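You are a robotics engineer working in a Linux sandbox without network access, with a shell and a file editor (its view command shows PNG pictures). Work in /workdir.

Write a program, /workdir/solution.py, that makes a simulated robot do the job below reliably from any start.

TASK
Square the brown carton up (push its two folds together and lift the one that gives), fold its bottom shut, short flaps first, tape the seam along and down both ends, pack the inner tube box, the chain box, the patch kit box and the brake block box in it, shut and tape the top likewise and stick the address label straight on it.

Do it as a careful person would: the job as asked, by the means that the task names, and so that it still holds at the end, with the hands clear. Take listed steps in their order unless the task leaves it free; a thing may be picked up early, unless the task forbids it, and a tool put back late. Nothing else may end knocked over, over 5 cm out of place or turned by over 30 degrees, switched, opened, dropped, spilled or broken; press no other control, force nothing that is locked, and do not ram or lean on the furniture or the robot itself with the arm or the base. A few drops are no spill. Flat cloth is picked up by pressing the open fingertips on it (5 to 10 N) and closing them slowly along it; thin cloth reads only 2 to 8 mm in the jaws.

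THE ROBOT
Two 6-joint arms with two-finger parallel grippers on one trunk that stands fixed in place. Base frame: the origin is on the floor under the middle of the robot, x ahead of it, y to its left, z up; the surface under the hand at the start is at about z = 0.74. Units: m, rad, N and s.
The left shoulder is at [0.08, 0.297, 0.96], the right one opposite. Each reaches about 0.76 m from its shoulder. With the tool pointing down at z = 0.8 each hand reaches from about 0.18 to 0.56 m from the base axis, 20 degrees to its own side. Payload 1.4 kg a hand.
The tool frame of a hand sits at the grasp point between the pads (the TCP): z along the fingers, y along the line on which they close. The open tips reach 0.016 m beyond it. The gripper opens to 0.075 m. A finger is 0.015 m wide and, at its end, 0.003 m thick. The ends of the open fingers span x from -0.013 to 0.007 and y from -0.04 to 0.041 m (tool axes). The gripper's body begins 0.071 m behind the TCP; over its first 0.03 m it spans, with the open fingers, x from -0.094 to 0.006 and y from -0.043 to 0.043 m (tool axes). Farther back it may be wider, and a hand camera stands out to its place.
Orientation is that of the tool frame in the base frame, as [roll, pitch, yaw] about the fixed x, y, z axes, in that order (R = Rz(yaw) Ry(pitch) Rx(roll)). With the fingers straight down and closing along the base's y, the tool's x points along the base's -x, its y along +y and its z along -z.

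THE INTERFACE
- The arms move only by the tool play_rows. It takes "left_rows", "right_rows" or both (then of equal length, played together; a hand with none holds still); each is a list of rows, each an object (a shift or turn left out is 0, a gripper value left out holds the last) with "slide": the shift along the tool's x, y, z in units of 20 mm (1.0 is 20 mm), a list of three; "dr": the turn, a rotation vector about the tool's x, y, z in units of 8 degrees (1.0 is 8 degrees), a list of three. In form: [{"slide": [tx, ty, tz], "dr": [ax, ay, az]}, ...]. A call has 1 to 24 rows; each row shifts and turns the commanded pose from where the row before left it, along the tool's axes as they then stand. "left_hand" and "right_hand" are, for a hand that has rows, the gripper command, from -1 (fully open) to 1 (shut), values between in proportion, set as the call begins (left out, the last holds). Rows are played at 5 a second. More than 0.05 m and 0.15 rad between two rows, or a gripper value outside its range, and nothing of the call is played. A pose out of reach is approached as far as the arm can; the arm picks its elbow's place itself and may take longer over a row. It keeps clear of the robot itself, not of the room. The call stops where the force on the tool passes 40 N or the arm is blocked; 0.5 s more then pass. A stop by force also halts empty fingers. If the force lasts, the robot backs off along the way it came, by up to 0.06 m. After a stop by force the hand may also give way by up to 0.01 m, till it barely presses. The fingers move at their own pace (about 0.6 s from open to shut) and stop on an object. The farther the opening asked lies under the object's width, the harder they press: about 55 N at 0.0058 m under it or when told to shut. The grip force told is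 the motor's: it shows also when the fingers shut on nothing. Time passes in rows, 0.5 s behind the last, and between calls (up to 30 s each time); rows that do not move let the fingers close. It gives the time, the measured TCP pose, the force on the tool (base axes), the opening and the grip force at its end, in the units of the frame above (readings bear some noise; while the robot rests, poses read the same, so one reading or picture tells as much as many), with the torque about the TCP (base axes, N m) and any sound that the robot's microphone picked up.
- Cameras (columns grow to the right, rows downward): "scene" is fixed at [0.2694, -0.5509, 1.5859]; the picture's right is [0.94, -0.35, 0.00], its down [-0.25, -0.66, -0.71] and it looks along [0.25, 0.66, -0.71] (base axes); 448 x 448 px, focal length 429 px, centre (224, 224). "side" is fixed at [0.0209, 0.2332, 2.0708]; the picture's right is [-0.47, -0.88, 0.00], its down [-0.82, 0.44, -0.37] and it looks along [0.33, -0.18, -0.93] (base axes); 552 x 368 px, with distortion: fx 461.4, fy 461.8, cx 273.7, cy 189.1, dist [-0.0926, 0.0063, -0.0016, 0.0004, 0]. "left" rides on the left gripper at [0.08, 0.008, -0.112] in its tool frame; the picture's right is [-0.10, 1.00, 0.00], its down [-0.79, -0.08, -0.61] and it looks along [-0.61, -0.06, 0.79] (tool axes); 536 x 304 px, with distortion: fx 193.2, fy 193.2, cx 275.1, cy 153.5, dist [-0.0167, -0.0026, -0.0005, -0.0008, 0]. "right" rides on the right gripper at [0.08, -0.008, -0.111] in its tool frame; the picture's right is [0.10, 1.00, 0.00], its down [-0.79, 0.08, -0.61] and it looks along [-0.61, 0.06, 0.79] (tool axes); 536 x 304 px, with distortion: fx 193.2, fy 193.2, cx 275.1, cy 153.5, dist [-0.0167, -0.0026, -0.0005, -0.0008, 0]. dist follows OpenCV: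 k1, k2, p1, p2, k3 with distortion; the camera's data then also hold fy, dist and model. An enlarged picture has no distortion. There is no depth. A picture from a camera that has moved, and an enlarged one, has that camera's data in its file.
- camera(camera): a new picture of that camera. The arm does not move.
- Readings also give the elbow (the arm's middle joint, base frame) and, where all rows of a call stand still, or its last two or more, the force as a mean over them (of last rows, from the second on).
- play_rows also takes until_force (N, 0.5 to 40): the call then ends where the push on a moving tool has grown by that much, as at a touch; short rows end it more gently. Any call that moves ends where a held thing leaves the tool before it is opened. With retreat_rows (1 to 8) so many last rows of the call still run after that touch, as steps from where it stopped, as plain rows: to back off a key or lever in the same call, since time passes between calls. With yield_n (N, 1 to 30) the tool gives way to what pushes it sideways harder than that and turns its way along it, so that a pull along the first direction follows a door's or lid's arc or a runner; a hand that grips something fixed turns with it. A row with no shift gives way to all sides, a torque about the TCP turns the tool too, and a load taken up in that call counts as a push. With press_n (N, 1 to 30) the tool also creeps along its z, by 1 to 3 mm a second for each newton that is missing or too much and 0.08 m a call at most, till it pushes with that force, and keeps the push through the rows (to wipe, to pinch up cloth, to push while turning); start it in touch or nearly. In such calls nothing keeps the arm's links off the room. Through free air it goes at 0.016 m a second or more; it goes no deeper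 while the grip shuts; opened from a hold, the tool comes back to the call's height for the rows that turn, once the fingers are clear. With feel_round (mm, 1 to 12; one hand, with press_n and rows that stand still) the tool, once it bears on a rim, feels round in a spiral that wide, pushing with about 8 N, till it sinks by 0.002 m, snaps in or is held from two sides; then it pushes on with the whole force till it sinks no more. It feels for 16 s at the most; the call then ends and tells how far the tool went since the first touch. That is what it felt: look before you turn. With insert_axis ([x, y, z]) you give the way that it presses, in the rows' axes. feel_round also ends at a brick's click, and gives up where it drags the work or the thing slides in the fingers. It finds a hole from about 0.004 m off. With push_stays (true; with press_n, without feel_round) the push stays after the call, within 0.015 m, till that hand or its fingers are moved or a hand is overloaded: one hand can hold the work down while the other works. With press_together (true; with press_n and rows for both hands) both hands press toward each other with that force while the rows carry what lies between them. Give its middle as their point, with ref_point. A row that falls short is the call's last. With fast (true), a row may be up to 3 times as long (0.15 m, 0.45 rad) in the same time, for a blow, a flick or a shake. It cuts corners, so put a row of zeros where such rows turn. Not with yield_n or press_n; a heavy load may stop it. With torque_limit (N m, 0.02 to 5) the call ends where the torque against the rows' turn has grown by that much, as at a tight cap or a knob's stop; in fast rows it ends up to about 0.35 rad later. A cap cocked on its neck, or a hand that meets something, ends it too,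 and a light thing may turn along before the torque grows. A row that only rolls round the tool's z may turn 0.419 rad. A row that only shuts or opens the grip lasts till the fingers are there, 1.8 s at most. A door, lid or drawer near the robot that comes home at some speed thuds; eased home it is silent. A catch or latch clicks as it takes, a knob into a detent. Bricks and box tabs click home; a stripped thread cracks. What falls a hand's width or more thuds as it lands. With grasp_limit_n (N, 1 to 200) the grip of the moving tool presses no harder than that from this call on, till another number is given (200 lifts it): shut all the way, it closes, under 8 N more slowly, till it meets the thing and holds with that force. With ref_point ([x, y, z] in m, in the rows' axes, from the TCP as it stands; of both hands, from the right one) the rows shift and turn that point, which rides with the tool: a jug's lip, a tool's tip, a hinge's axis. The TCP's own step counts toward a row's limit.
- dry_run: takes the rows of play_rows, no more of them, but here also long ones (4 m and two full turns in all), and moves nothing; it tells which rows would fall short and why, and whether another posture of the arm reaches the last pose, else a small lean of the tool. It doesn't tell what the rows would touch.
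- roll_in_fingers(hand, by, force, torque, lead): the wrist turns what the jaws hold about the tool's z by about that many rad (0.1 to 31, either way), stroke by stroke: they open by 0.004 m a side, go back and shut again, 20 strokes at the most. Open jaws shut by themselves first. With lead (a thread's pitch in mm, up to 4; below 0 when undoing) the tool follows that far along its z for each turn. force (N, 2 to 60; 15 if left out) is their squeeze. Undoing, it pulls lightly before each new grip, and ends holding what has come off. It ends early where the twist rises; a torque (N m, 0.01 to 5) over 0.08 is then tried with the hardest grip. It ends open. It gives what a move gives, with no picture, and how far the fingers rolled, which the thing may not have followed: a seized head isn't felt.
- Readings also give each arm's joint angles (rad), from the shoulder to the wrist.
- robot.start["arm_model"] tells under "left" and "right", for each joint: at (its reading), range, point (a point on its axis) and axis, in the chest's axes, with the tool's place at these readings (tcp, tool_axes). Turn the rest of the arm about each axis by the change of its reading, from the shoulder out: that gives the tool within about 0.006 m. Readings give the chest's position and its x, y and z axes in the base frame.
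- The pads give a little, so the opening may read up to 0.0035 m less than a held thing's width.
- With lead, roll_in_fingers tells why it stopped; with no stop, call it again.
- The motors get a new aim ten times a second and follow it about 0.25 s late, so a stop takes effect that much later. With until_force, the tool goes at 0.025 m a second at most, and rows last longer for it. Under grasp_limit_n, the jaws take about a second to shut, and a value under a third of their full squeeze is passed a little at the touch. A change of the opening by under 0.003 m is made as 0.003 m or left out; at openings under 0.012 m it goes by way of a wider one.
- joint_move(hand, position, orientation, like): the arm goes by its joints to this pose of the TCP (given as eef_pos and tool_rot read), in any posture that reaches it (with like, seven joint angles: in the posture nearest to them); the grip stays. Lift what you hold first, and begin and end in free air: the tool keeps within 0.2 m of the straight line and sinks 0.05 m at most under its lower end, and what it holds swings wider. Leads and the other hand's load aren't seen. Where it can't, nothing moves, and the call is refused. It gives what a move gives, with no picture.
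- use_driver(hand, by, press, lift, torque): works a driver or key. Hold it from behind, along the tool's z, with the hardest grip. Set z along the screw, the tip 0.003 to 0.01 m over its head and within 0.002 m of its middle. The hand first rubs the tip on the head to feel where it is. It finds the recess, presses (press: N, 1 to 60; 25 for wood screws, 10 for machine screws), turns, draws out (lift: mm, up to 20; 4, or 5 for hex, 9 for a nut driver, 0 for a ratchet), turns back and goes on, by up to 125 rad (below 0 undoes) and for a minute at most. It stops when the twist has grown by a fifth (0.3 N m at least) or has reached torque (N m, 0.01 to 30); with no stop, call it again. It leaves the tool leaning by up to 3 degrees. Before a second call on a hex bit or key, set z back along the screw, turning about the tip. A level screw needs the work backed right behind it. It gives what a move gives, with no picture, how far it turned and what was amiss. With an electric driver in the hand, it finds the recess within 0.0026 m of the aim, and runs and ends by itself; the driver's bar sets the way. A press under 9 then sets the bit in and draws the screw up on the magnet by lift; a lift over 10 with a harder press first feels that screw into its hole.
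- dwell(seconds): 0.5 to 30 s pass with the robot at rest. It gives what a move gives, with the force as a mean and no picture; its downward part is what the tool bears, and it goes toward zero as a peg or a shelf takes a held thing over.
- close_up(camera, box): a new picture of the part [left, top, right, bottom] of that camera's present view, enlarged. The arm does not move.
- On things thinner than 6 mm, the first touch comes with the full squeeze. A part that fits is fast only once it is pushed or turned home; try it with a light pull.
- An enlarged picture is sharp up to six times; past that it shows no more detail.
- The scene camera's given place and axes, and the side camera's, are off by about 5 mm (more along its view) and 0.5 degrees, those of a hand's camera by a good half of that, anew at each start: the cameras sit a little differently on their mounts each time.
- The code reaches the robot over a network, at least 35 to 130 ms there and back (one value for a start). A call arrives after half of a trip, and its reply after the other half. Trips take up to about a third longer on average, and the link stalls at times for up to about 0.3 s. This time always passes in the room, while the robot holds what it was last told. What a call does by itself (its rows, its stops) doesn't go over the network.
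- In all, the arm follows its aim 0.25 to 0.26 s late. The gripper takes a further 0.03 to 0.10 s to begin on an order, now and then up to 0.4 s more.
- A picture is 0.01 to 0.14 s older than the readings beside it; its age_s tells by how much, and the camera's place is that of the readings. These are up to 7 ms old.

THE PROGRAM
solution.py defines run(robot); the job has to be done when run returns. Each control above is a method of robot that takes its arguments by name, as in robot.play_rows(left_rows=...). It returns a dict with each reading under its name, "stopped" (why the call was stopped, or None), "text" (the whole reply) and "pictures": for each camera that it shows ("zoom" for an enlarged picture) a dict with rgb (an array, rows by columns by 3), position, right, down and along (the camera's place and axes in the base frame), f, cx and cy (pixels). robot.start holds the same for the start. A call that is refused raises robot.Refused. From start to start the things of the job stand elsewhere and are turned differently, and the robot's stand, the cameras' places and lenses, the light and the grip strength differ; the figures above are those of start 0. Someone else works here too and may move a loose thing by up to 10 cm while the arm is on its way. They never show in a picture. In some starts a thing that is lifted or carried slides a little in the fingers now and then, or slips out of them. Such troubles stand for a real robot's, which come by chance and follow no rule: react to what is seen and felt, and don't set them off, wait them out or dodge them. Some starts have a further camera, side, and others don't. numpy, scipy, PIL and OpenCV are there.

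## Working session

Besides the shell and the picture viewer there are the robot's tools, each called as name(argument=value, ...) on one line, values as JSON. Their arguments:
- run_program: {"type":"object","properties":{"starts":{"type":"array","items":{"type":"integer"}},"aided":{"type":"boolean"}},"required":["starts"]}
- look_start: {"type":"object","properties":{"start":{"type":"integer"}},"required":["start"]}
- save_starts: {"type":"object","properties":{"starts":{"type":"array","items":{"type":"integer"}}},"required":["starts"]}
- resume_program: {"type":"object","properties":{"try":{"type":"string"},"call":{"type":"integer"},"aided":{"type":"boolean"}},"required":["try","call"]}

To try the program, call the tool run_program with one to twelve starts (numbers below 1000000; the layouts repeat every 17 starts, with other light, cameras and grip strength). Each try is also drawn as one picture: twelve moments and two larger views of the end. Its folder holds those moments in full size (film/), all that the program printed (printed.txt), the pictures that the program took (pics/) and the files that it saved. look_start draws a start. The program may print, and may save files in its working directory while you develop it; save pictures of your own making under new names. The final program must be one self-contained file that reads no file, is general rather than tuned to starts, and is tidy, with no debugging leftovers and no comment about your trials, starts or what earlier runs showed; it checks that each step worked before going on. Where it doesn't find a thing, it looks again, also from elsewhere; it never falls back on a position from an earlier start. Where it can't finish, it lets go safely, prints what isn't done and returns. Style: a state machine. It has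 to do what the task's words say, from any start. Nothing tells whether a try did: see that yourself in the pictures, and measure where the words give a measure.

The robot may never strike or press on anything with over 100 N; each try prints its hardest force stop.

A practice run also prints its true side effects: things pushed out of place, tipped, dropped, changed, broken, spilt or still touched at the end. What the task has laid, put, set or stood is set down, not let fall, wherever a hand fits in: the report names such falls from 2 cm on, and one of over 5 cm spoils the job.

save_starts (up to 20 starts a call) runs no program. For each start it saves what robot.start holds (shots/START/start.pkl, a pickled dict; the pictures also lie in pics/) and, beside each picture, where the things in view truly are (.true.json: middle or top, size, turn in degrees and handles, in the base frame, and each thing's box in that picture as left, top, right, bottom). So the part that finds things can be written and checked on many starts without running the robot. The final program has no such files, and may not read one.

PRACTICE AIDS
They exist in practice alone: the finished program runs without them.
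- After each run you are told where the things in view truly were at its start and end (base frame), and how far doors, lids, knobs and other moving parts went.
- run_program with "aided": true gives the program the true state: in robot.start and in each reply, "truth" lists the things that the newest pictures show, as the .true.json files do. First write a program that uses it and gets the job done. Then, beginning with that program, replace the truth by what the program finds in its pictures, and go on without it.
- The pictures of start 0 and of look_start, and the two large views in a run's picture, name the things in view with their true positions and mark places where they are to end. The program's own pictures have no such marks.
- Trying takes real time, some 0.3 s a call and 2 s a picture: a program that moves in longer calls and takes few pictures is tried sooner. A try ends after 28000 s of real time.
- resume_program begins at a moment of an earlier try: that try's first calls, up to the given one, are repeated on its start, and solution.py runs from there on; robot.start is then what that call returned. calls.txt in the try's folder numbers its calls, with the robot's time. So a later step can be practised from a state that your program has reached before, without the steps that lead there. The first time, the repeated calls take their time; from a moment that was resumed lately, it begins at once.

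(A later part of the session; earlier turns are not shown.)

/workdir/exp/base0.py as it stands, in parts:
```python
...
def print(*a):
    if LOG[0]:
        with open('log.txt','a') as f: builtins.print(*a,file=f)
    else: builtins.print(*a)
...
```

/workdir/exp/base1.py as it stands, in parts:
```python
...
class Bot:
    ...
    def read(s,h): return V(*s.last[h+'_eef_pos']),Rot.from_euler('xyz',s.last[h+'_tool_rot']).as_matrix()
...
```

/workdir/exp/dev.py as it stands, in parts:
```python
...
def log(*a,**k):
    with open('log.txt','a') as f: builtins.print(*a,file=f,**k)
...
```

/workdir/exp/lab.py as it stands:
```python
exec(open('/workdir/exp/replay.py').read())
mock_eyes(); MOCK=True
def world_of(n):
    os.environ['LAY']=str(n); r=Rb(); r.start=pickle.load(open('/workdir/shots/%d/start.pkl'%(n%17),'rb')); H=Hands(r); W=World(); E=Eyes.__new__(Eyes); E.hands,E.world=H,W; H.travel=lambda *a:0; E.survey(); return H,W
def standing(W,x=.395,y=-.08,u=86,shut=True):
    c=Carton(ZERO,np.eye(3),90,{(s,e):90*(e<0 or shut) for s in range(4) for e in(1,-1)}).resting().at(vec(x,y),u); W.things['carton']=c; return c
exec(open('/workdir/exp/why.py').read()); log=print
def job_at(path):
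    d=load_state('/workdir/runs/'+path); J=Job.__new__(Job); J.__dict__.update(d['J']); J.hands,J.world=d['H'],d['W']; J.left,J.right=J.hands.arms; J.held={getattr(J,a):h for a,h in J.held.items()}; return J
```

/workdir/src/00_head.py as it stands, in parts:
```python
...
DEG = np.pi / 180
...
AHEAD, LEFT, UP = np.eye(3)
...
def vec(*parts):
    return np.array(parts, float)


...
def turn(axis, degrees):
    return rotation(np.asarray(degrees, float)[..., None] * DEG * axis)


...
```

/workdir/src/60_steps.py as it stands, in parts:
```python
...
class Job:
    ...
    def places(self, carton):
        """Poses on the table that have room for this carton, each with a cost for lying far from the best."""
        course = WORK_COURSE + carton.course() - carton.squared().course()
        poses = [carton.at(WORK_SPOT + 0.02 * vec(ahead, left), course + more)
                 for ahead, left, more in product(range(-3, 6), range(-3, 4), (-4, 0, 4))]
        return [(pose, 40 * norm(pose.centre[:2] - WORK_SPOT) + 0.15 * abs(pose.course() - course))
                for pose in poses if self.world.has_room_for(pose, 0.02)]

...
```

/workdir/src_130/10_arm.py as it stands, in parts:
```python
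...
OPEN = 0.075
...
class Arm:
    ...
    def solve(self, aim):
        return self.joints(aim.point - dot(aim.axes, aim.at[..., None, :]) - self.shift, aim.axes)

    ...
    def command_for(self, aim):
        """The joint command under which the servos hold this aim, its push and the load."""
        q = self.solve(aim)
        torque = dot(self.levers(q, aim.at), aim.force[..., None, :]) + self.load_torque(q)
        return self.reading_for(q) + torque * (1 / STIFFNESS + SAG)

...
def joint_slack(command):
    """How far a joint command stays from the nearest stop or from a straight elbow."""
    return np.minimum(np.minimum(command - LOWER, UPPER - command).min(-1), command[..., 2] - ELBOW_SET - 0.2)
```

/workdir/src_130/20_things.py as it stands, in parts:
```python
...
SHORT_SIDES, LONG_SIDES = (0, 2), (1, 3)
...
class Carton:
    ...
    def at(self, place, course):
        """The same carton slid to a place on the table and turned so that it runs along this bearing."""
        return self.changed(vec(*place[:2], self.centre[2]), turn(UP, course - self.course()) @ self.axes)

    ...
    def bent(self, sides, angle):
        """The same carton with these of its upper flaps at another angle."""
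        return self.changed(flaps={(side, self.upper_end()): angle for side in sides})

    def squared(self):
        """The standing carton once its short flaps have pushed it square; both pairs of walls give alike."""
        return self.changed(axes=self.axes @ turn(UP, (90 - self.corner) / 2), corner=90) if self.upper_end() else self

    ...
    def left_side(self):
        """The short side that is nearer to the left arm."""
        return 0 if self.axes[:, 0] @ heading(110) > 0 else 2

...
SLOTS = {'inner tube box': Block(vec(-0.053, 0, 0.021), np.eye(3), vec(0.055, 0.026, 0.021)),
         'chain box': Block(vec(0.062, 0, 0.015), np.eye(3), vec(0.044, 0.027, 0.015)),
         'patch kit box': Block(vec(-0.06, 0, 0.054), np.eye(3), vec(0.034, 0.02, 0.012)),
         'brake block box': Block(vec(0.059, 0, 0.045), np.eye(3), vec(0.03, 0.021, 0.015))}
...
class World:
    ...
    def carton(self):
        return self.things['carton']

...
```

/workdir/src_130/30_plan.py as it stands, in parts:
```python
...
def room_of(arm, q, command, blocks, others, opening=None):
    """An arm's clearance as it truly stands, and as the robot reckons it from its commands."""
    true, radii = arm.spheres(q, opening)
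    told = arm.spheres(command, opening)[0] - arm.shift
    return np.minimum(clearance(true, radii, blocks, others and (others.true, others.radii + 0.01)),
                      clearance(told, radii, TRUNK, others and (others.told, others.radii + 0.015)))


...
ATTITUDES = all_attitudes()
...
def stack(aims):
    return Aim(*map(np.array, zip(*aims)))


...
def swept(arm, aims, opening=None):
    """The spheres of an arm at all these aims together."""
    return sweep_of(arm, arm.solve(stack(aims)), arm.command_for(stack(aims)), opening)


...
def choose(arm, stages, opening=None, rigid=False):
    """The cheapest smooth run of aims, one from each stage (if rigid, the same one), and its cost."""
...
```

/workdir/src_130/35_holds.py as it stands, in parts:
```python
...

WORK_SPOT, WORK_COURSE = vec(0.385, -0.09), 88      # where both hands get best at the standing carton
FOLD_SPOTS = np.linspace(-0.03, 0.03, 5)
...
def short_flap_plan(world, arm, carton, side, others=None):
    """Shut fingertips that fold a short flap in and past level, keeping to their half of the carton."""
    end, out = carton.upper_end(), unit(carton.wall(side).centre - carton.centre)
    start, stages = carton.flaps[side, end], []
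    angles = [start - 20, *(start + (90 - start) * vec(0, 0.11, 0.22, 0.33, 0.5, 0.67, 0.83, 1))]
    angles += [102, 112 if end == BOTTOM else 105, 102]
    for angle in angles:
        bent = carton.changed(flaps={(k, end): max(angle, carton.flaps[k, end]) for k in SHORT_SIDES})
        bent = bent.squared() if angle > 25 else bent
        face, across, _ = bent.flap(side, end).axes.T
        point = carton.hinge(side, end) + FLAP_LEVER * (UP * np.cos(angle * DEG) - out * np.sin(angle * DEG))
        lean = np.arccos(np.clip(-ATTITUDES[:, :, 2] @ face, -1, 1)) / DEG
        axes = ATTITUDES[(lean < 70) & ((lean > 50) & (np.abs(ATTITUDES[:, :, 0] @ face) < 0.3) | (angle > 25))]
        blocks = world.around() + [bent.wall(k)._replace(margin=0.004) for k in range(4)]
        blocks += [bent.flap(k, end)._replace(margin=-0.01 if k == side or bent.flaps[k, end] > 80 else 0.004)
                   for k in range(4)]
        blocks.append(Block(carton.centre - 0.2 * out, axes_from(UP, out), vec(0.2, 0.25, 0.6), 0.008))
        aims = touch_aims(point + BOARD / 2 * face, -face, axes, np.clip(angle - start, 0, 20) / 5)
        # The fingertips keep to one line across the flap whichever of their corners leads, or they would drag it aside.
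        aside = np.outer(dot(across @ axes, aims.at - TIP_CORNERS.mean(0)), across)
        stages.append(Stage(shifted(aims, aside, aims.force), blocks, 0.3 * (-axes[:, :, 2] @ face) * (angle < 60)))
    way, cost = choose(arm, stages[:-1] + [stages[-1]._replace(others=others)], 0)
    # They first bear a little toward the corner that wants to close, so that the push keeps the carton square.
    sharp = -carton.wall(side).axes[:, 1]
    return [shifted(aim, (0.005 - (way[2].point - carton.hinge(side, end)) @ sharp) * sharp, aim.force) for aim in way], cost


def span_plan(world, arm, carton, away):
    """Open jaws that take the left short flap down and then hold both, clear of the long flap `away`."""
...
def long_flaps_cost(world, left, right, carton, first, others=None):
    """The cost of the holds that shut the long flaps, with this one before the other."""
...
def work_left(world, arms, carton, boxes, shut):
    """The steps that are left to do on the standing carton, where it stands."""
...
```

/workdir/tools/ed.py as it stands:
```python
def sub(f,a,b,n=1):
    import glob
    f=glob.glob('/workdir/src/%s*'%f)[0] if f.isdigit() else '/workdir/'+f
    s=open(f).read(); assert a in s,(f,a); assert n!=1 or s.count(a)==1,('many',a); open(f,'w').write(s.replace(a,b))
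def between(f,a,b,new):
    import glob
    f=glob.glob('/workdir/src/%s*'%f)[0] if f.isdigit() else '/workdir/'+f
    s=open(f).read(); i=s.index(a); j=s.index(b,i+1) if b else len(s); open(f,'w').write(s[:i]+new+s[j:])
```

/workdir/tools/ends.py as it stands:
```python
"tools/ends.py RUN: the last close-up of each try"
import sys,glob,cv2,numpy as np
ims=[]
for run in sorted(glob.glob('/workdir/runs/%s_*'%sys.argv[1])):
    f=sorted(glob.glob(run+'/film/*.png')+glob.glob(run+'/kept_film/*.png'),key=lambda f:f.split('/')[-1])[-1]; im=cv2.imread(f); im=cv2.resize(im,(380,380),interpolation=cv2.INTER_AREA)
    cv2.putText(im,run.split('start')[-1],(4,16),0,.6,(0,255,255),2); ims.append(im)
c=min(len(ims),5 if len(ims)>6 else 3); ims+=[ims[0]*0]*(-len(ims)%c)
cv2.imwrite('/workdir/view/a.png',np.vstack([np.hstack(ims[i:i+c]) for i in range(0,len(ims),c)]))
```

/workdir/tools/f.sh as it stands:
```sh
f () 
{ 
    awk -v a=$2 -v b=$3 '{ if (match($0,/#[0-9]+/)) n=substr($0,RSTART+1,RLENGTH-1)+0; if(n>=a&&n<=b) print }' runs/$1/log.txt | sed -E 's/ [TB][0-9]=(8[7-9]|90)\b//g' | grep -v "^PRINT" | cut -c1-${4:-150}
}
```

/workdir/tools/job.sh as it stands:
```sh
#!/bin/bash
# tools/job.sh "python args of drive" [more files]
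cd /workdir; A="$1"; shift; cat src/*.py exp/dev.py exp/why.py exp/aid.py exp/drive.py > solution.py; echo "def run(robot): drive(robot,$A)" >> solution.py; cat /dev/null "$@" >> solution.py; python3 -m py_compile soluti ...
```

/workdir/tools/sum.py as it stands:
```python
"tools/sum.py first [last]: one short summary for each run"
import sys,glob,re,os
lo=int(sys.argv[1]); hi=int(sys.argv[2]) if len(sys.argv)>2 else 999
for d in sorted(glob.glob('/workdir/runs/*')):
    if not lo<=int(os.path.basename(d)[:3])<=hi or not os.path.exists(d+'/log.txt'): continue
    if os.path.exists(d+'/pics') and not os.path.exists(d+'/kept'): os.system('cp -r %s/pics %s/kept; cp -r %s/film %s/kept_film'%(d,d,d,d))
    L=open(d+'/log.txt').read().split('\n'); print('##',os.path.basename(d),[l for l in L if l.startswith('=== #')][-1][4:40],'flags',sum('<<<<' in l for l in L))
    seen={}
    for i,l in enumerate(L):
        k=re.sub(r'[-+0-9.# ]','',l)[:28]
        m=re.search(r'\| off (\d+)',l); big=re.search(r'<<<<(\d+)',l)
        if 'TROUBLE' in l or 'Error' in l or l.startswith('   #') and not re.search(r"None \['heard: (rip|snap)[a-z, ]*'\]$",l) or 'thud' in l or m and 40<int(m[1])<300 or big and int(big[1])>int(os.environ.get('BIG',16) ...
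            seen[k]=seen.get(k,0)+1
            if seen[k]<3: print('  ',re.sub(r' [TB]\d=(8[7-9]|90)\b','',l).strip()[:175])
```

```bash
cd /workdir; cat > exp/spot.py <<'EOF'
import sys,glob
exec(open('/workdir/exp/lab.py').read()); log=lambda *a:0
import re
for run in sys.argv[1:]:
    L=open('/workdir/runs/%s/log.txt'%run).read()
    for which,m in enumerate(re.findall(r'=== #(\d+) fold_short_flaps',L)[:2]):
        try: J=job_at('%s/state%s.pkl'%(run,m))
        except Exception as e: print(run,m,e); continue
        W=J.world; c=W.carton.squared().bent(range(4),0); out=[]
        for x,y in ((0.385,-0.09),(0.395,-0.09),(0.405,-0.09)):
            for u in (86,88,90,92):
                p=c.at(vec(x,y),u)
                st=work_left(W,J.hands.arms,p,list(SLOTS)*(which>0),False); v=[s() for s in st]
                out.append('%4.0f/%-4.0f'%(min(v[-2],999),min(v[-1],999))+('%3.0f'%min(max(v[:-2]),999) if which else '   '))
        print(run[-3:],'T' if which else 'B','|'.join(out[:4]),'||','|'.join(out[4:8]),'||','|'.join(out[8:]),flush=True)
EOF
export OMP_NUM_THREADS=1; (python3 exp/spot.py 130_start155 130_start143 > /tmp/a.txt 2>&1 &  python3 exp/spot.py 130_start144 130_start145 > /tmp/b.txt 2>&1; wait); cat /tmp/a.txt /tmp/b.txt | cut -c1-200
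```

```text
155 B    1/11     |   2/11     |   2/61     |  79/12      ||    1/11     |   1/11     |   2/61     |   2/12      ||    1/11     |   1/11     |   1/61     |   1/12     
155 T    4/11    0|   3/11    0|   4/61    0|   5/11    0 ||    3/11    0|   2/11    0|   3/61    0|   5/11    0 ||    3/11    0|   2/11    0|   2/61    0|   3/11    0
143 B    1/10     |   0/10     |   1/11     |   1/80      ||    1/11     |   0/11     |   1/11     |   1/81      ||    1/11     |   1/11     |   1/68     |   1/81     
143 T    2/10    0|   2/10    0|   2/10    0|   2/10    0 ||    2/10    0|   2/10    0|   2/10    0|   1/10    1 ||    2/10    0|   2/10    0|   2/10    0|   1/10    1
144 B    1/10     |   1/10     |   1/10     |   2/11      ||    0/10     |   0/10     |   1/10     |   1/67      ||    0/10     |   0/10     |   1/11     |   1/80     
144 T    2/10    0|   2/10    0|   2/10    0|   2/10    0 ||    3/10    0|   1/10    0|   1/10    0|   2/10    1 ||    3/10    0|   1/10    0|   2/10    0|   1/10    1
145 B    1/11     |   1/11     |   1/61     |   1/12      ||    1/11     |   0/11     |   1/61     |   1/69      ||    1/11     |   0/12     |   0/62     |   1/82     
145 T    3/11    0|   2/11    0|   2/61    0|   2/12    0 ||    3/11    0|   1/11    0|   1/61    0|   2/12    0 ||    2/11    0|   2/11    0|   1/61    0|   1/12    1
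```

```bash
cd /workdir/tools; python3 - <<'EOF'
from ed import *
sub('35','''    way, cost = choose(arm, stages[:-1] + [stages[-1]._replace(others=others)], 0)
''','''    holding = stages.pop()._replace(others=others and others._replace(radii=others.radii - 0.003))
    way, cost = choose(arm, stages + [holding], 0)
''')
sub('35','vec(0.385, -0.09), 88 ','vec(0.395, -0.09), 89 ')
sub('60','range(-3, 6), range(-3, 4), (-4, 0, 4))','range(-4, 5), range(-3, 4), (-3, 0, 3))')
EOF
cd /workdir; export OMP_NUM_THREADS=1; (python3 exp/spot.py 130_start155 130_start143 > /tmp/a.txt 2>&1 &  python3 exp/spot.py 130_start144 130_start145 > /tmp/b.txt 2>&1; wait); cat /tmp/a.txt /tmp/b.txt | cut -c1-200; cat tools/mockall.sh; cat tools/faults.sh
```

```text
155 B    1/11     |   2/11     |   2/61     |  79/12      ||    1/11     |   1/11     |   2/61     |   2/12      ||    1/11     |   1/11     |   1/61     |   1/12     
155 T    4/11    0|   3/11    0|   4/60    0|   5/11    0 ||    3/11    0|   2/11    0|   3/60    0|   5/11    0 ||    3/11    0|   2/11    0|   2/60    0|   3/11    0
143 B    1/10     |   0/10     |   1/10     |   1/80      ||    1/10     |   0/10     |   1/11     |   1/80      ||    1/11     |   1/11     |   1/67     |   1/81     
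143 T    2/10    0|   2/10    0|   2/9     0|   2/9     0 ||    2/10    0|   2/10    0|   2/9     0|   1/9     1 ||    2/10    0|   2/10    0|   2/9     0|   1/9     1
144 B    1/10     |   1/10     |   1/10     |   2/10      ||    0/10     |   0/10     |   1/10     |   1/67      ||    0/10     |   0/10     |   1/10     |   1/80     
144 T    2/9     0|   2/9     0|   2/9     0|   2/9     0 ||    3/9     0|   1/9     0|   1/9     0|   2/9     1 ||    3/9     0|   1/9     0|   2/9     0|   1/9     1
145 B    1/11     |   1/11     |   1/13     |   1/12      ||    1/11     |   0/11     |   1/13     |   1/69      ||    1/11     |   0/12     |   0/13     |   1/82     
145 T    3/11    0|   2/11    0|   2/13    0|   2/12    0 ||    3/11    0|   1/11    0|   1/14    0|   2/12    0 ||    2/11    0|   2/11    0|   1/14    0|   1/12    1
#!/bin/bash
cd /workdir; export OMP_NUM_THREADS=1; mkdir -p /tmp/m; echo "${@:-$(seq 0 16)}" | tr ' ' '\n' | xargs -P2 -I{} sh -c 'LAY={} python3 tools/mock.py $(({}%17)) > /tmp/m/{}.txt 2>&1'
for n in ${@:-$(seq 0 16)}; do echo "$n: $(grep -c '^===' /tmp/m/$n.txt) $(grep -E 'TROUBLE|Done|Error' /tmp/m/$n.txt | cut -c1-130 | head -3) $(tail -1 /tmp/m/$n.txt | cut -d, -f2)"; done
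#!/bin/bash
cd /workdir; tools/job.sh "None,troubles=60"; FAULT=${FAULT:-0.02} tools/mockall.sh "$@" >/dev/null
for n in "$@"; do echo "## $n: $(grep -c 'TROUBLE.*injected' /tmp/m/$n.txt) injected"; grep -E "TROUBLE|PRINT (Not|Done)|Error" /tmp/m/$n.txt | sed 's/:[0-9]*//g; s/a move was cut short//; s/TROUBLE//' | tr -d "'" | awk '/injected/{p=$0; next}{if(p)print "    after" p; p=""; print}' | sed 's/#[0-9]*//' | cut -c1-140 | uniq -c | head -${HEAD:-14}; done
```

```bash
cd /workdir; cat > exp/t.py <<'EOF'
exec(open('/workdir/exp/lab.py').read())
import re
run='130_start155'; L=open('/workdir/runs/%s/log.txt'%run).read(); m=re.findall(r'=== #(\d+) fold_short_flaps',L)[0]
J=job_at('%s/state%s.pkl'%(run,m)); W=J.world; c=W.carton.squared().bent(range(4),0); left,right=J.hands.arms
log=lambda *a:0
for u in (87,88,89,90,91):
    p=c.at(vec(.395,-.09),u); side=p.left_side()
    for first in LONG_SIDES:
        span,cost=span_plan(W,left,p,first); sp=swept(left,span[-1:],OPEN)
        way,cr=short_flap_plan(W,right,p,2-side,sp)
        print(u,first,round(cost),round(long_flaps_cost(W,left,right,p.bent(SHORT_SIDES,92),first,sp)),round(short_flap_plan(W,left,p,side)[1]),round(cr),round(short_flap_plan(W,right,p,2-side)[1]),np.round(joint_slack(right.command_for(stack(way)))[-3:],2), round(1000*float(room_of(right,right.solve(way[-1]),right.command_for(way[-1]),[],sp,0)),1))
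EOF
OMP_NUM_THREADS=1 python3 exp/t.py
```

```text
87 1 0 3 2 6 3 [0.94 0.98 0.84] 8.0
87 3 61 7582 2 7 3 [0.72 0.69 0.52] -1.3
88 1 0 2 2 6 3 [0.94 0.97 0.84] 8.1
88 3 61 9496 2 8 3 [0.91 0.7  0.53] -2.0
89 1 0 2 2 56 3 [0.92 0.89 0.89] -3.6
89 3 61 9496 2 8 3 [0.92 0.7  0.54] -2.3
90 1 0 2 2 56 3 [0.92 0.9  0.9 ] -4.0
90 3 62 9496 2 8 3 [0.92 0.71 0.54] -2.6
91 1 0 2 3 56 3 [0.9  0.93 0.82] -6.5
91 3 62 10112 3 8 3 [0.92 0.71 0.54] -2.8
```

```bash
cd /workdir/tools; python3 - <<'EOF'
from ed import *
sub('35','''    holding = stages.pop()._replace(others=others and others._replace(radii=others.radii - 0.003))
    way, cost = choose(arm, stages + [holding], 0)
''','''    way, cost = choose(arm, stages[:-1] + [stages[-1]._replace(others=others)], 0)
''')
sub('35','''        lean = np.arccos(np.clip(-ATTITUDES[:, :, 2] @ face, -1, 1)) / DEG
        axes = ATTITUDES[(lean < 70) & ((lean > 50) & (np.abs(ATTITUDES[:, :, 0] @ face) < 0.3) | (angle > 25))]
''','''        axes = np.concatenate([turn(UP, more) @ ATTITUDES for more in ((0, -4, 4) if angle > 100 else (0,))])
        lean = np.arccos(np.clip(-axes[:, :, 2] @ face, -1, 1)) / DEG
        axes = axes[(lean < 70) & ((lean > 50) & (np.abs(axes[:, :, 0] @ face) < 0.3) | (angle > 25))]
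''')
EOF
cd /workdir; export OMP_NUM_THREADS=1; (python3 exp/spot.py 130_start155 130_start143 > /tmp/a.txt 2>&1 &  python3 exp/spot.py 130_start144 130_start145 > /tmp/b.txt 2>&1; wait); cat /tmp/a.txt /tmp/b.txt | cut -c1-200; tools/job.sh "None,troubles=0"; tools/mockall.sh 2 7
```

```text
155 B    1/11     |   2/11     |   2/11     |  79/11      ||    1/11     |   1/11     |   2/11     |   2/11      ||    1/11     |   1/11     |   1/11     |   1/11     
155 T    4/11    0|   3/10    0|   4/11    0|   5/10    0 ||    3/11    0|   2/10    0|   3/11    0|   5/10    0 ||    3/11    0|   2/10    0|   2/10    0|   3/10    0
143 B    1/10     |   0/10     |   1/10     |   1/80      ||    1/10     |   0/10     |   1/11     |   1/80      ||    1/10     |   1/11     |   1/67     |   1/81     
143 T    2/10    0|   2/10    0|   2/10    0|   2/9     0 ||    2/10    0|   2/10    0|   2/10    0|   1/9     1 ||    2/10    0|   2/10    0|   2/10    0|   1/9     1
144 B    1/10     |   1/10     |   1/10     |   2/10      ||    0/10     |   0/10     |   1/10     |   1/67      ||    0/10     |   0/10     |   1/10     |   1/80     
144 T    2/10    0|   2/9     0|   2/9     0|   2/9     0 ||    3/10    0|   1/9     0|   1/9     0|   2/9     1 ||    3/10    0|   1/9     0|   2/9     0|   1/9     1
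145 B    1/11     |   1/11     |   1/11     |   1/11      ||    1/11     |   0/11     |   1/11     |   1/68      ||    1/11     |   0/11     |   0/11     |   1/81     
145 T    3/11    0|   2/11    0|   2/10    0|   2/10    0 ||    3/11    0|   1/11    0|   1/10    0|   2/10    0 ||    2/11    0|   2/11    0|   1/10    0|   1/10    1
2: 32 PRINT Done.  cpu 90.0
7: 33 PRINT Done.  cpu 66.0
```

```bash
cd /workdir; cp -r src src_131; tools/job.sh "None,troubles=7"
```

```text
(no output)
```

run_program(starts=[155,172,148,149,150,151], aided=true)

```text
start 155: the program ran to its end; ended at 1427 s after 958 calls; force stops 1, the hardest at 52 N; side effects: none; picture: runs/131_start155/film.png
truly, at the start (base frame, m): brown carton middle [0.331, 0.069, 0.742], turned -80.0 degrees; inner tube box middle [0.252, 0.461, 0.761], turned 144.0 degrees; brown carton inside top [0.287, 0.061, 0.823], turned -80.0 degrees; chain box middle [0.337, 0.337, 0.755], turned 15.0 degrees; patch kit box middle [0.362, 0.244, 0.752], turned -83.0 degrees; brake block box middle [0.231, 0.276, 0.755], turned -29.0 degrees; address label middle [0.513, 0.328, 0.815], turned -89.0 degrees; brown carton left bottom flap middle [0.239, 0.082, 0.748], turned to 0.0 degrees (shut 90.0, open 0.0); brown carton front bottom flap middle [0.241, 0.052, 0.742], turned to 0.0 degrees (shut 90.0, open 0.0); brown carton left wall middle [0.325, 0.098, 0.748], turned to 2.0 degrees (shut 90.0, open 0.0); brown carton back bottom flap middle [0.269, -0.105, 0.751], turned to 0.0 degrees (shut 90.0, open 0.0); brown carton back wall middle [0.359, -0.089, 0.751], turned to 178.0 degrees (shut 90.0, open 0.0); brown carton left top flap middle [0.411, 0.114, 0.748],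 turned to 0.0 degrees (shut 90.0, open 0.0); brown carton front top flap middle [0.42, 0.085, 0.742], turned to 0.0 degrees (shut 90.0, open 0.0); brown carton back top flap middle [0.449, -0.072, 0.751], turned to 0.0 degrees (shut 90.0, open 0.0); label feeder middle [0.539, 0.328, 0.777], turned -89.0 degrees
truly, at the end (base frame, m): brown carton middle [0.475, -0.101, 0.792], turned -95.0 degrees; inner tube box middle [0.392, -0.147, 0.768], turned -93.0 degrees; brown carton inside top [0.394, -0.095, 0.748], turned -95.0 degrees; chain box middle [0.399, -0.033, 0.762], turned 84.0 degrees; patch kit box middle [0.39, -0.153, 0.801], turned -95.0 degrees; brake block box middle [0.398, -0.039, 0.792], turned 84.0 degrees; address label middle [0.349, -0.096, 0.845], turned 175.0 degrees; brown carton right top flap middle [0.388, -0.166, 0.839], turned to 90.0 degrees (shut 90.0, open 0.0); brown carton back top flap middle [0.353, -0.092, 0.843], turned to 90.2 degrees (shut 90.0, open 0.0); brown carton right wall middle [0.385, -0.206, 0.792], turned to 89.8 degrees (shut 90.0, open 0.0); brown carton front top flap middle [0.435, -0.098, 0.843], turned to 90.2 degrees (shut 90.0, open 0.0); red tape gun middle [0.373, -0.335, 0.769], turned 0.0 degrees
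truly, parts that move: brown carton left bottom flap turns from 90 (shut) to 0 (open) degrees: 0 at the start, 0 to 111.5 on the way, 89.7 at the end; brown carton front bottom flap turns from 90 (shut) to 0 (open) degrees: 0 at the start, 0 to 90.3 on the way, 90 at the end; brown carton left wall turns from 90 (shut) to 0 (open) degrees: 2 at the start, 2 to 135 on the way, 89.8 at the end; brown carton back bottom flap turns from 90 (shut) to 0 (open) degrees: 0 at the start, 0 to 90.3 on the way, 90 at the end; brown carton back wall turns from 90 (shut) to 0 (open) degrees: 178 at the start, 45 to 178 on the way, 90.2 at the end; brown carton left top flap turns from 90 (shut) to 0 (open) degrees: 0 at the start, 0 to 108.9 on the way, 90 at the end; brown carton front top flap turns from 90 (shut) to 0 (open) degrees: 0 at the start, -0.4 to 90.3 on the way, 90.2 at the end; brown carton back top flap turns from 90 (shut) to 0 (open) degrees: 0 at the start, -0.5 to 90.3 on the way, 90.2 at the end
Done.

start 172: the program ran to its end; ended at 1720 s after 1142 calls; force stops 0; side effects: none; picture: runs/131_start172/film.png
truly, at the start (base frame, m): brown carton middle [0.331, 0.069, 0.742], turned -80.0 degrees; inner tube box middle [0.252, 0.461, 0.761], turned 144.0 degrees; brown carton inside top [0.287, 0.061, 0.823], turned -80.0 degrees; chain box middle [0.337, 0.337, 0.755], turned 15.0 degrees; patch kit box middle [0.362, 0.244, 0.752], turned -83.0 degrees; brake block box middle [0.231, 0.276, 0.755], turned -29.0 degrees; address label middle [0.513, 0.328, 0.815], turned -89.0 degrees; brown carton front bottom flap middle [0.241, 0.052, 0.742], turned to 0.0 degrees (shut 90.0, open 0.0); brown carton left bottom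 flap middle [0.239, 0.083, 0.748], turned to 0.0 degrees (shut 90.0, open 0.0); brown carton left wall middle [0.325, 0.098, 0.748], turned to 2.0 degrees (shut 90.0, open 0.0); brown carton back bottom flap middle [0.269, -0.105, 0.751], turned to 0.0 degrees (shut 90.0, open 0.0); brown carton back wall middle [0.359, -0.089, 0.751], turned to 178.0 degrees (shut 90.0, open 0.0); brown carton right bottom flap middle [0.279, -0.134, 0.745], turned to -0.0 degrees (shut 90.0, open 0.0); brown carton right wall middle [0.365, -0.118, 0.745], turned to 2.0 degrees (shut 90.0, open 0.0); brown carton left top flap middle [0.411, 0.114, 0.748], turned to 0.0 degrees (shut 90.0, open 0.0); brown carton front top flap middle [0.42, 0.085, 0.742], turned to 0.0 degrees (shut 90.0, open 0.0)
truly, at the end (base frame, m): brown carton middle [0.482, -0.093, 0.792], turned -95.0 degrees; inner tube box middle [0.401, -0.141, 0.768], turned -93.0 degrees; chain box middle [0.407, -0.029, 0.762], turned 86.0 degrees; patch kit box middle [0.4, -0.147, 0.801], turned -93.0 degrees; brake block box middle [0.409, -0.03, 0.792], turned 86.0 degrees; address label middle [0.355, -0.098, 0.845], turned 174.0 degrees; brown carton right top flap middle [0.393, -0.159, 0.839], turned to 90.0 degrees (shut 90.0, open 0.0); brown carton back top flap middle [0.359, -0.087, 0.843], turned to 90.3 degrees (shut 90.0, open 0.0); brown carton right wall middle [0.391, -0.2, 0.792], turned to 88.2 degrees (shut 90.0, open 0.0); brown carton front top flap middle [0.442, -0.089, 0.843], turned to 90.2 degrees (shut 90.0, open 0.0); red tape gun middle [0.379, -0.334, 0.769], turned 1.0 degrees
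truly, parts that move: brown carton front bottom flap turns from 90 (shut) to 0 (open) degrees: 0 at the start, -1.5 to 90.3 on the way, 90 at the end; brown carton left bottom flap turns from 90 (shut) to 0 (open) degrees: 0 at the start, 0 to 118.6 on the way, 89.7 at the end; brown carton left wall turns from 90 (shut) to 0 (open) degrees: 2 at the start, 2 to 135 on the way, 88.2 at the end; brown carton back bottom flap turns from 90 (shut) to 0 (open) degrees: 0 at the start, -1.6 to 90.3 on the way, 90 at the end; brown carton back wall turns from 90 (shut) to 0 (open) degrees: 178 at the start, 45 to 178 on the way, 91.8 at the end; brown carton right bottom flap turns from 90 (shut) to 0 (open) degrees: -0 at the start, -0 to 111 on the way, 89.7 at the end; brown carton right wall turns from 90 (shut) to 0 (open) degrees: 2 at the start, 2 to 135 on the way, 88.2 at the end; brown carton left top flap turns from 90 (shut) to 0 (open) degrees: 0 at the start, -2.3 to 110.6 on the way, 90 at the end
pack: a move was cut short: stopped in row 1 (left hand): the held thing left the tool; the commanded pose is now the measured one
pack: a move was cut short: stopped in row 1 (left hand): the held thing left the tool; the commanded pose is now the measured one
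pack: a move was cut short: stopped in row 4 (left hand): the held thing left the tool; the commanded pose is now the measured one
tape_far_end: no posture serves to put the gun down
Done.

start 148: the program ran to its end; ended at 1856 s after 1176 calls; force stops 0; side effects: none; picture: runs/131_start148/film.png
truly, at the start (base frame, m): brown carton middle [0.414, -0.019, 0.742], turned -79.0 degrees; inner tube box middle [0.356, 0.189, 0.761], turned 35.0 degrees; brown carton inside top [0.37, -0.027, 0.823], turned -79.0 degrees; chain box middle [0.266, 0.328, 0.755], turned -77.0 degrees; patch kit box middle [0.407, 0.366, 0.752], turned 91.0 degrees; brake block box middle [0.556, 0.13, 0.755], turned -95.0 degrees; address label middle [0.507, 0.254, 0.815], turned -69.0 degrees; brown carton left bottom flap middle [0.322, -0.005, 0.748], turned to 0.0 degrees (shut 90.0, open 0.0); brown carton front bottom flap middle [0.324, -0.036, 0.742], turned to 0.0 degrees (shut 90.0, open 0.0); label feeder middle [0.531, 0.264, 0.777], turned -69.0 degrees; brown carton left wall middle [0.408, 0.011, 0.748], turned to 2.0 degrees (shut 90.0, open 0.0); brown carton back bottom flap middle [0.353, -0.193, 0.751], turned to 0.0 degrees (shut 90.0, open 0.0); brown carton right bottom flap middle [0.362, -0.222, 0.745], turned to -0.0 degrees (shut 90.0, open 0.0); brown carton back wall middle [0.443, -0.176, 0.751], turned to 178.0 degrees (shut 90.0, open 0.0); brown carton left top flap middle [0.494, 0.027, 0.748], turned to 0.0 degrees (shut 90.0, open 0.0); brown carton right wall middle [0.448, -0.206, 0.745], turned to 2.0 degrees (shut 90.0, open 0.0)
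truly, at the end (base frame, m): brown carton middle [0.485, -0.092, 0.792], turned -93.0 degrees; inner tube box middle [0.401, -0.144, 0.768], turned -93.0 degrees; brown carton inside top [0.403, -0.087, 0.748], turned -93.0 degrees; patch kit box middle [0.4, -0.15, 0.801], turned -94.0 degrees; brake block box middle [0.409, -0.031, 0.792], turned -92.0 degrees; address label middle [0.361, -0.096, 0.845], turned 178.0 degrees; brown carton right top flap middle [0.398, -0.161, 0.839], turned to 90.0 degrees (shut 90.0, open 0.0); brown carton back top flap middle [0.362, -0.09, 0.843], turned to 90.3 degrees (shut 90.0, open 0.0); brown carton right wall middle [0.396, -0.201, 0.792], turned to 88.2 degrees (shut 90.0, open 0.0); brown carton front top flap middle [0.444, -0.089, 0.843], turned to 90.2 degrees (shut 90.0, open 0.0)
truly, parts that move: brown carton left bottom flap turns from 90 (shut) to 0 (open) degrees: 0 at the start, -12.7 to 115.4 on the way, 89.7 at the end; brown carton front bottom flap turns from 90 (shut) to 0 (open) degrees: 0 at the start, -0.1 to 90.3 on the way, 90 at the end; brown carton left wall turns from 90 (shut) to 0 (open) degrees: 2 at the start, 2 to 135 on the way, 88.2 at the end; brown carton back bottom flap turns from 90 (shut) to 0 (open) degrees: 0 at the start, -0.3 to 90.3 on the way, 90 at the end; brown carton right bottom flap turns from 90 (shut) to 0 (open) degrees: -0 at the start, -4.8 to 112.1 on the way, 89.7 at the end; brown carton back wall turns from 90 (shut) to 0 (open) degrees: 178 at the start, 45 to 178 on the way, 91.8 at the end; brown carton left top flap turns from 90 (shut) to 0 (open) degrees: 0 at the start, -0.6 to 107.8 on the way, 90 at the end; brown carton right wall turns from 90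 (shut) to 0 (open) degrees: 2 at the start, 2 to 135 on the way, 88.2 at the end
fold_long_flaps: no posture serves to bend a flap
fold_long_flaps: the carton is not to be seen
tape: a move was cut short: stopped in row 6 (right hand): the held thing left the tool; the commanded pose is now the measured one
Done.

start 149: the program ran to its end; ended at 1404 s after 965 calls; force stops 0; side effects: none; picture: runs/131_start149/film.png
truly, at the start (base frame, m): brown carton middle [0.251, -0.009, 0.742], turned -85.0 degrees; inner tube box middle [0.255, 0.173, 0.761], turned 6.0 degrees; brown carton inside top [0.206, -0.013, 0.823], turned -85.0 degrees; chain box middle [0.253, 0.266, 0.755], turned 4.0 degrees; patch kit box middle [0.441, 0.356, 0.752], turned 10.0 degrees; brake block box middle [0.352, 0.261, 0.755], turned 90.0 degrees; address label middle [0.489, 0.179, 0.815], turned -77.0 degrees; brown carton left wall middle [0.248, 0.021, 0.748], turned to 2.0 degrees (shut 90.0, open 0.0); brown carton left top flap middle [0.335, 0.03, 0.748], turned to 0.0 degrees (shut 90.0, open 0.0); brown carton front top flap middle [0.342, 0.0, 0.742], turned to 0.0 degrees (shut 90.0, open 0.0); brown carton left bottom flap middle [0.161, 0.013, 0.748], turned to 0.0 degrees (shut 90.0, open 0.0); brown carton front bottom flap middle [0.16, -0.017, 0.742], turned to 0.0 degrees (shut 90.0, open 0.0); brown carton back wall middle [0.266, -0.168, 0.751], turned to 178.0 degrees (shut 90.0, open 0.0); brown carton back top flap middle [0.357, -0.159, 0.751], turned to 0.0 degrees (shut 90.0, open 0.0); brown carton back bottom flap middle [0.175, -0.176, 0.751], turned to 0.0 degrees (shut 90.0, open 0.0); label feeder middle [0.514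, 0.185, 0.777], turned -77.0 degrees
truly, at the end (base frame, m): brown carton middle [0.483, -0.091, 0.792], turned -93.0 degrees; inner tube box middle [0.398, -0.14, 0.768], turned 88.0 degrees; chain box middle [0.405, -0.025, 0.762], turned -93.0 degrees; brake block box middle [0.407, -0.031, 0.792], turned 85.0 degrees; address label middle [0.36, -0.096, 0.845], turned 177.0 degrees; brown carton right top flap middle [0.397, -0.16, 0.839], turned to 90.0 degrees (shut 90.0, open 0.0); brown carton back top flap middle [0.36, -0.089, 0.843], turned to 90.3 degrees (shut 90.0, open 0.0); brown carton right wall middle [0.396, -0.201, 0.792], turned to 88.4 degrees (shut 90.0, open 0.0); brown carton front top flap middle [0.443, -0.089, 0.843], turned to 90.2 degrees (shut 90.0, open 0.0)
truly, parts that move: brown carton left wall turns from 90 (shut) to 0 (open) degrees: 2 at the start, 2 to 135 on the way, 88.4 at the end; brown carton left top flap turns from 90 (shut) to 0 (open) degrees: 0 at the start, 0 to 108.1 on the way, 90 at the end; brown carton front top flap turns from 90 (shut) to 0 (open) degrees: 0 at the start, 0 to 90.3 on the way, 90.2 at the end; brown carton left bottom flap turns from 90 (shut) to 0 (open) degrees: 0 at the start, -10 to 112.8 on the way, 89.7 at the end; brown carton front bottom flap turns from 90 (shut) to 0 (open) degrees: 0 at the start, -1.4 to 90.3 on the way, 90 at the end; brown carton back wall turns from 90 (shut) to 0 (open) degrees: 178 at the start, 45 to 178 on the way, 91.6 at the end; brown carton back top flap turns from 90 (shut) to 0 (open) degrees: 0 at the start, -0.7 to 90.3 on the way, 90.3 at the end; brown carton back bottom flap turns from 90 (shut) to 0 (open) degrees: 0 at the start,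 0 to 90.3 on the way, 90 at the end
Done.

start 150: the program ran to its end; ended at 1480 s after 998 calls; force stops 0; side effects: none; picture: runs/131_start150/film.png
truly, at the start (base frame, m): brown carton middle [0.4, -0.04, 0.742], turned -90.0 degrees; inner tube box middle [0.32, 0.155, 0.761], turned 2.0 degrees; brown carton inside top [0.355, -0.04, 0.823], turned -90.0 degrees; chain box middle [0.298, 0.248, 0.755], turned 59.0 degrees; patch kit box middle [0.45, 0.15, 0.752], turned -93.0 degrees; brake block box middle [0.423, 0.265, 0.755], turned -76.0 degrees; address label middle [0.575, 0.19, 0.815], turned -90.0 degrees; brown carton left bottom flap middle [0.313, -0.01, 0.748], turned to 0.0 degrees (shut 90.0, open 0.0); brown carton front bottom flap middle [0.309, -0.04, 0.742], turned to 0.0 degrees (shut 90.0, open 0.0); brown carton left wall middle [0.4, -0.01, 0.748], turned to 2.0 degrees (shut 90.0, open 0.0); brown carton back bottom flap middle [0.309, -0.2, 0.751], turned to 0.0 degrees (shut 90.0, open 0.0); brown carton right bottom flap middle [0.312, -0.23, 0.745], turned to -0.0 degrees (shut 90.0, open 0.0); brown carton back wall middle [0.4, -0.2, 0.751], turned to 178.0 degrees (shut 90.0, open 0.0); brown carton left top flap middle [0.487, -0.01, 0.748], turned to 0.0 degrees (shut 90.0, open 0.0); brown carton front top flap middle [0.491, -0.04, 0.742], turned to 0.0 degrees (shut 90.0, open 0.0); brown carton right wall middle [0.4, -0.23, 0.745], turned to 2.0 degrees (shut 90.0, open 0.0)
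truly, at the end (base frame, m): brown carton middle [0.484, -0.092, 0.792], turned -91.0 degrees; inner tube box middle [0.403, -0.141, 0.768], turned 90.0 degrees; brown carton inside top [0.402, -0.09, 0.748], turned -91.0 degrees; chain box middle [0.407, -0.03, 0.762], turned 88.0 degrees; patch kit box middle [0.4, -0.149, 0.801], turned 89.0 degrees; brake block box middle [0.404, -0.032, 0.792], turned 89.0 degrees; address label middle [0.364, -0.1, 0.845], turned 179.0 degrees; brown carton right top flap middle [0.4, -0.162, 0.839], turned to 90.0 degrees (shut 90.0, open 0.0); brown carton back top flap middle [0.361, -0.091, 0.843], turned to 90.3 degrees (shut 90.0, open 0.0); brown carton right wall middle [0.399, -0.203, 0.792], turned to 89.5 degrees (shut 90.0, open 0.0); brown carton front top flap middle [0.443, -0.091, 0.843], turned to 90.2 degrees (shut 90.0, open 0.0)
truly, parts that move: brown carton left bottom flap turns from 90 (shut) to 0 (open) degrees: 0 at the start, -4.9 to 122.6 on the way, 89.7 at the end; brown carton front bottom flap turns from 90 (shut) to 0 (open) degrees: 0 at the start, 0 to 90.3 on the way, 90 at the end; brown carton left wall turns from 90 (shut) to 0 (open) degrees: 2 at the start, 2 to 135 on the way, 89.5 at the end; brown carton back bottom flap turns from 90 (shut) to 0 (open) degrees: 0 at the start, -2.6 to 90.3 on the way, 90 at the end; brown carton right bottom flap turns from 90 (shut) to 0 (open) degrees: -0 at the start, -5.8 to 116 on the way, 89.7 at the end; brown carton back wall turns from 90 (shut) to 0 (open) degrees: 178 at the start, 45 to 178 on the way, 90.5 at the end; brown carton left top flap turns from 90 (shut) to 0 (open) degrees: 0 at the start, -0.9 to 110.8 on the way, 90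 at the end; brown carton front top flap turns from 90 (shut) to 0 (open) degrees: 0 at the start, -0.5 to 90.3 on the way, 90.2 at the end
Done.

start 151: the program ran to its end; ended at 1486 s after 1020 calls; force stops 0; side effects: none; picture: runs/131_start151/film.png
truly, at the start (base frame, m): inner tube box middle [0.452, 0.116, 0.761], turned 168.0 degrees; brown carton inside top [0.455, -0.09, 0.823], turned -90.0 degrees; chain box middle [0.586, 0.09, 0.755], turned 106.0 degrees; patch kit box middle [0.56, 0.218, 0.752], turned -93.0 degrees; brake block box middle [0.494, 0.295, 0.755], turned 16.0 degrees; address label middle [0.675, 0.14, 0.815], turned -90.0 degrees; brown carton front bottom flap middle [0.409, -0.09, 0.742], turned to 0.0 degrees (shut 90.0, open 0.0); brown carton left bottom flap middle [0.413, -0.06, 0.748], turned to 0.0 degrees (shut 90.0, open 0.0); brown carton back bottom flap middle [0.409, -0.25, 0.751], turned to 0.0 degrees (shut 90.0, open 0.0); brown carton right bottom flap middle [0.412, -0.28, 0.745], turned to -0.0 degrees (shut 90.0, open 0.0); brown carton left wall middle [0.5, -0.06, 0.748], turned to 2.0 degrees (shut 90.0, open 0.0); brown carton back wall middle [0.5, -0.25, 0.751], turned to 178.0 degrees (shut 90.0, open 0.0); brown carton right wall middle [0.5, -0.28, 0.745], turned to 2.0 degrees (shut 90.0, open 0.0); brown carton left top flap middle [0.587, -0.06, 0.748], turned to 0.0 degrees (shut 90.0, open 0.0); brown carton front top flap middle [0.591, -0.09, 0.742], turned to 0.0 degrees (shut 90.0, open 0.0); brown carton back top flap middle [0.591, -0.25, 0.751], turned to 0.0 degrees (shut 90.0, open 0.0)
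truly, at the end (base frame, m): brown carton middle [0.479, -0.097, 0.792], turned -94.0 degrees; inner tube box middle [0.396, -0.143, 0.768], turned 86.0 degrees; brown carton inside top [0.397, -0.091, 0.748], turned -94.0 degrees; chain box middle [0.404, -0.031, 0.762], turned -94.0 degrees; patch kit box middle [0.392, -0.151, 0.801], turned -94.0 degrees; brake block box middle [0.406, -0.034, 0.792], turned 85.0 degrees; address label middle [0.358, -0.099, 0.845], turned 176.0 degrees; brown carton right top flap middle [0.391, -0.163, 0.839], turned to 90.0 degrees (shut 90.0, open 0.0); brown carton back top flap middle [0.356, -0.091, 0.843], turned to 90.2 degrees (shut 90.0, open 0.0); brown carton right wall middle [0.389, -0.204, 0.792], turned to 88.6 degrees (shut 90.0, open 0.0); brown carton front top flap middle [0.438, -0.094, 0.843], turned to 90.2 degrees (shut 90.0, open 0.0); door middle [-0.099, 0.472, 0.999], turned to 0.0 degrees (shut 0.0, open 100.0); brown carton back wall middle [0.315, -0.088, 0.792], turned to 91.4 degrees (shut 90.0, open 0.0)
truly, parts that move: brown carton front bottom flap turns from 90 (shut) to 0 (open) degrees: 0 at the start, 0 to 90.3 on the way, 90 at the end; brown carton left bottom flap turns from 90 (shut) to 0 (open) degrees: 0 at the start, -7.4 to 119.2 on the way, 89.7 at the end; brown carton back bottom flap turns from 90 (shut) to 0 (open) degrees: 0 at the start, -1.4 to 90.3 on the way, 90 at the end; brown carton right bottom flap turns from 90 (shut) to 0 (open) degrees: -0 at the start, -4 to 116.3 on the way, 89.7 at the end; brown carton left wall turns from 90 (shut) to 0 (open) degrees: 2 at the start, 2 to 135 on the way, 88.6 at the end; brown carton back wall turns from 90 (shut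) to 0 (open) degrees: 178 at the start, 45 to 178 on the way, 91.4 at the end; brown carton right wall turns from 90 (shut) to 0 (open) degrees: 2 at the start, 2 to 135 on the way, 88.6 at the end; brown carton left top flap turns from 90 (shut) to 0 (open) degrees: 0 at the start, 0 to 109.2 on the way, 90 at the end
Done.
```

```bash
cd /workdir; python3 tools/sum.py 131 | cut -c1-260; python3 tools/ends.py 131; source tools/f.sh; grep -n "TROUBLE" runs/131_start148/log.txt runs/131_start172/log.txt | cut -c1-200
```

```text
## 131_start148 #1173 finish t=1850 cpu=196  flags 40
   #151 squeeze_folds carton 0.393 -0.140 0.764 u98 z-0.00 th15  | off 25 slr 6.80/0.13 4s -9 -6 +12 yaw-1.6 th-3  <<<<19
   TROUBLE no posture serves to bend a flap #269 ['fold_long_flaps:2590', 'pinch:2569', 'approach:2219', '<lambda>:2569', 'best_of:653']
   #319 confirm carton 0.402 -0.105 0.871 u90 z-1.00 th88 B0=80 T1=2 B2=109 | off 2 slr 7.80/0.13 0s -5 +1 -1 yaw-0.6 th+1 B0-22 <<<<22
   #353 pinch carton 0.397 -0.105 0.872 u90 z-1.00 th88 T0=-3 B1=64 | off 44 slr 1.67/0.25 1s -11 +18 -2 yaw-14.7 th+0  <<<<43
   #361 pinch carton 0.397 -0.105 0.872 u90 z-1.00 th88 T0=-3 B1=64 | off 44 slr 2.74/0.42 1s -3 +1 -2 yaw-0.2 th+0 T0-4 B0-4
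   TROUBLE the carton is not to be seen #361 ['fold_long_flaps:2596', 'pinch:2569', 'approach:2223', 'find:2031']
   #395 take_stock carton 0.393 -0.105 0.871 u89 z-1.00 th88 T0=-3 B0=82 B1=36 | off 41 lslr 17.48/0.37 3s -5 +0 -1 yaw-0.2 th+0 B3+4
   #395 take_stock gun [ 0.343 -0.467  0.769] -42 | off 154 lslr 0.55/0.10 1s
   #402 take_gun gun [ 0.348 -0.507  0.769] 23 | off 152 sr 2.12/0.01 0s -6 +1 +0 yaw+1.6 <<<<9
   #492 stopped in row 6 (right hand): the held thing left the tool; the commanded pose is now the measured one []
   TROUBLE a move was cut short: stopped in row 6 (right hand): the held thing left the tool; the commanded pose is now the measured one #494 ['tape:2670', 'move:1388']
## 131_start149 #962 finish t=1399 cpu=150  flags 13
## 131_start150 #995 finish t=1475 cpu=154  flags 47
   #234 None ["left hand out of reach, approached as far as the arm can: row 1 (row 1: the arm can't take that pose from this posture; short by 0.0 m and 0.052 rad)"]
## 131_start151 #1017 finish t=1480 cpu=153  flags 4
   #532 fetch_box chain box [0.483 0.126 0.755] -72 | off 42 sl 1.64/0.04 0s +5 +0 +0 yaw-0.4
   #601 None ["right hand out of reach, approached as far as the arm can: row 1 (row 1: the arm can't take that pose from this posture; short by 0.0 m and 0.052 rad)"]
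   #734 None ["right hand out of reach, approached as far as the arm can: row 1 (row 1: the arm can't take that pose from this posture; short by 0.0 m and 0.052 rad)"]
## 131_start155 #955 finish t=1422 cpu=148  flags 14
   #450 pack inner tube box [ 0.403 -0.148  0.768] 78 | off 30 sl 0.66/0.36 0s +9 -1 +0 yaw-10.9 <<<<25
   #903 stopped in row 1 (left hand): the force on the tool passed its limit at 52 N (the readings are from after the stop); the commanded pose is now the measured one []
## 131_start172 #1139 finish t=1715 cpu=201  flags 21
   #420 stopped in row 1 (left hand): the held thing left the tool; the commanded pose is now the measured one []
   TROUBLE a move was cut short: stopped in row 1 (left hand): the held thing left the tool; the commanded pose is now the measured one #422 ['pack:2794', 'put_down:2270', 'trave
   #463 stopped in row 1 (left hand): the held thing left the tool; the commanded pose is now the measured one []
   TROUBLE a move was cut short: stopped in row 1 (left hand): the held thing left the tool; the commanded pose is now the measured one #465 ['pack:2794', 'put_down:2270', 'trave
   #494 take_stock brake block box [0.231 0.289 0.755] -25 | off 3 lslr 1.50/0.29 0s +4 +12 +0 yaw+3.6 <<<<18
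   #579 stopped (left hand): the held thing left the tool; the commanded pose is now the measured one []
   #609 take_stock brake block box [0.231 0.289 0.755] -26 | off 1 lslr 1.42/0.21 1s +4 +12 +0 yaw+3.5 <<<<17
   TROUBLE no posture serves to put the gun down #959 ['tape_far_end:2715', 'put_down:2273', 'best_of:653']
   #979 put_down gun [ 0.378 -0.399  0.769] 36 | off 51 sr 2.36/0.04 0s -8 -7 +0 yaw-0.2 <<<<11
runs/131_start148/log.txt:36:TROUBLE no posture serves to bend a flap #269 ['fold_long_flaps:2590', 'pinch:2569', 'approach:2219', '<lambda>:2569', 'best_of:653']
runs/131_start148/log.txt:57:TROUBLE the carton is not to be seen #361 ['fold_long_flaps:2596', 'pinch:2569', 'approach:2223', 'find:2031']
runs/131_start148/log.txt:87:TROUBLE a move was cut short: stopped in row 6 (right hand): the held thing left the tool; the commanded pose is now the measured one #494 ['tape:2670', 'move:1388']
runs/131_start172/log.txt:78:TROUBLE a move was cut short: stopped in row 1 (left hand): the held thing left the tool; the commanded pose is now the measured one #422 ['pack:2794', 'put_down:2270', 't
runs/131_start172/log.txt:93:TROUBLE a move was cut short: stopped in row 1 (left hand): the held thing left the tool; the commanded pose is now the measured one #465 ['pack:2794', 'put_down:2270', 't
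runs/131_start172/log.txt:121:TROUBLE a move was cut short: stopped in row 4 (left hand): the held thing left the tool; the commanded pose is now the measured one #580 ['pack:2792', 'take_box:2763', '
runs/131_start172/log.txt:203:TROUBLE no posture serves to put the gun down #959 ['tape_far_end:2715', 'put_down:2273', 'best_of:653']
```

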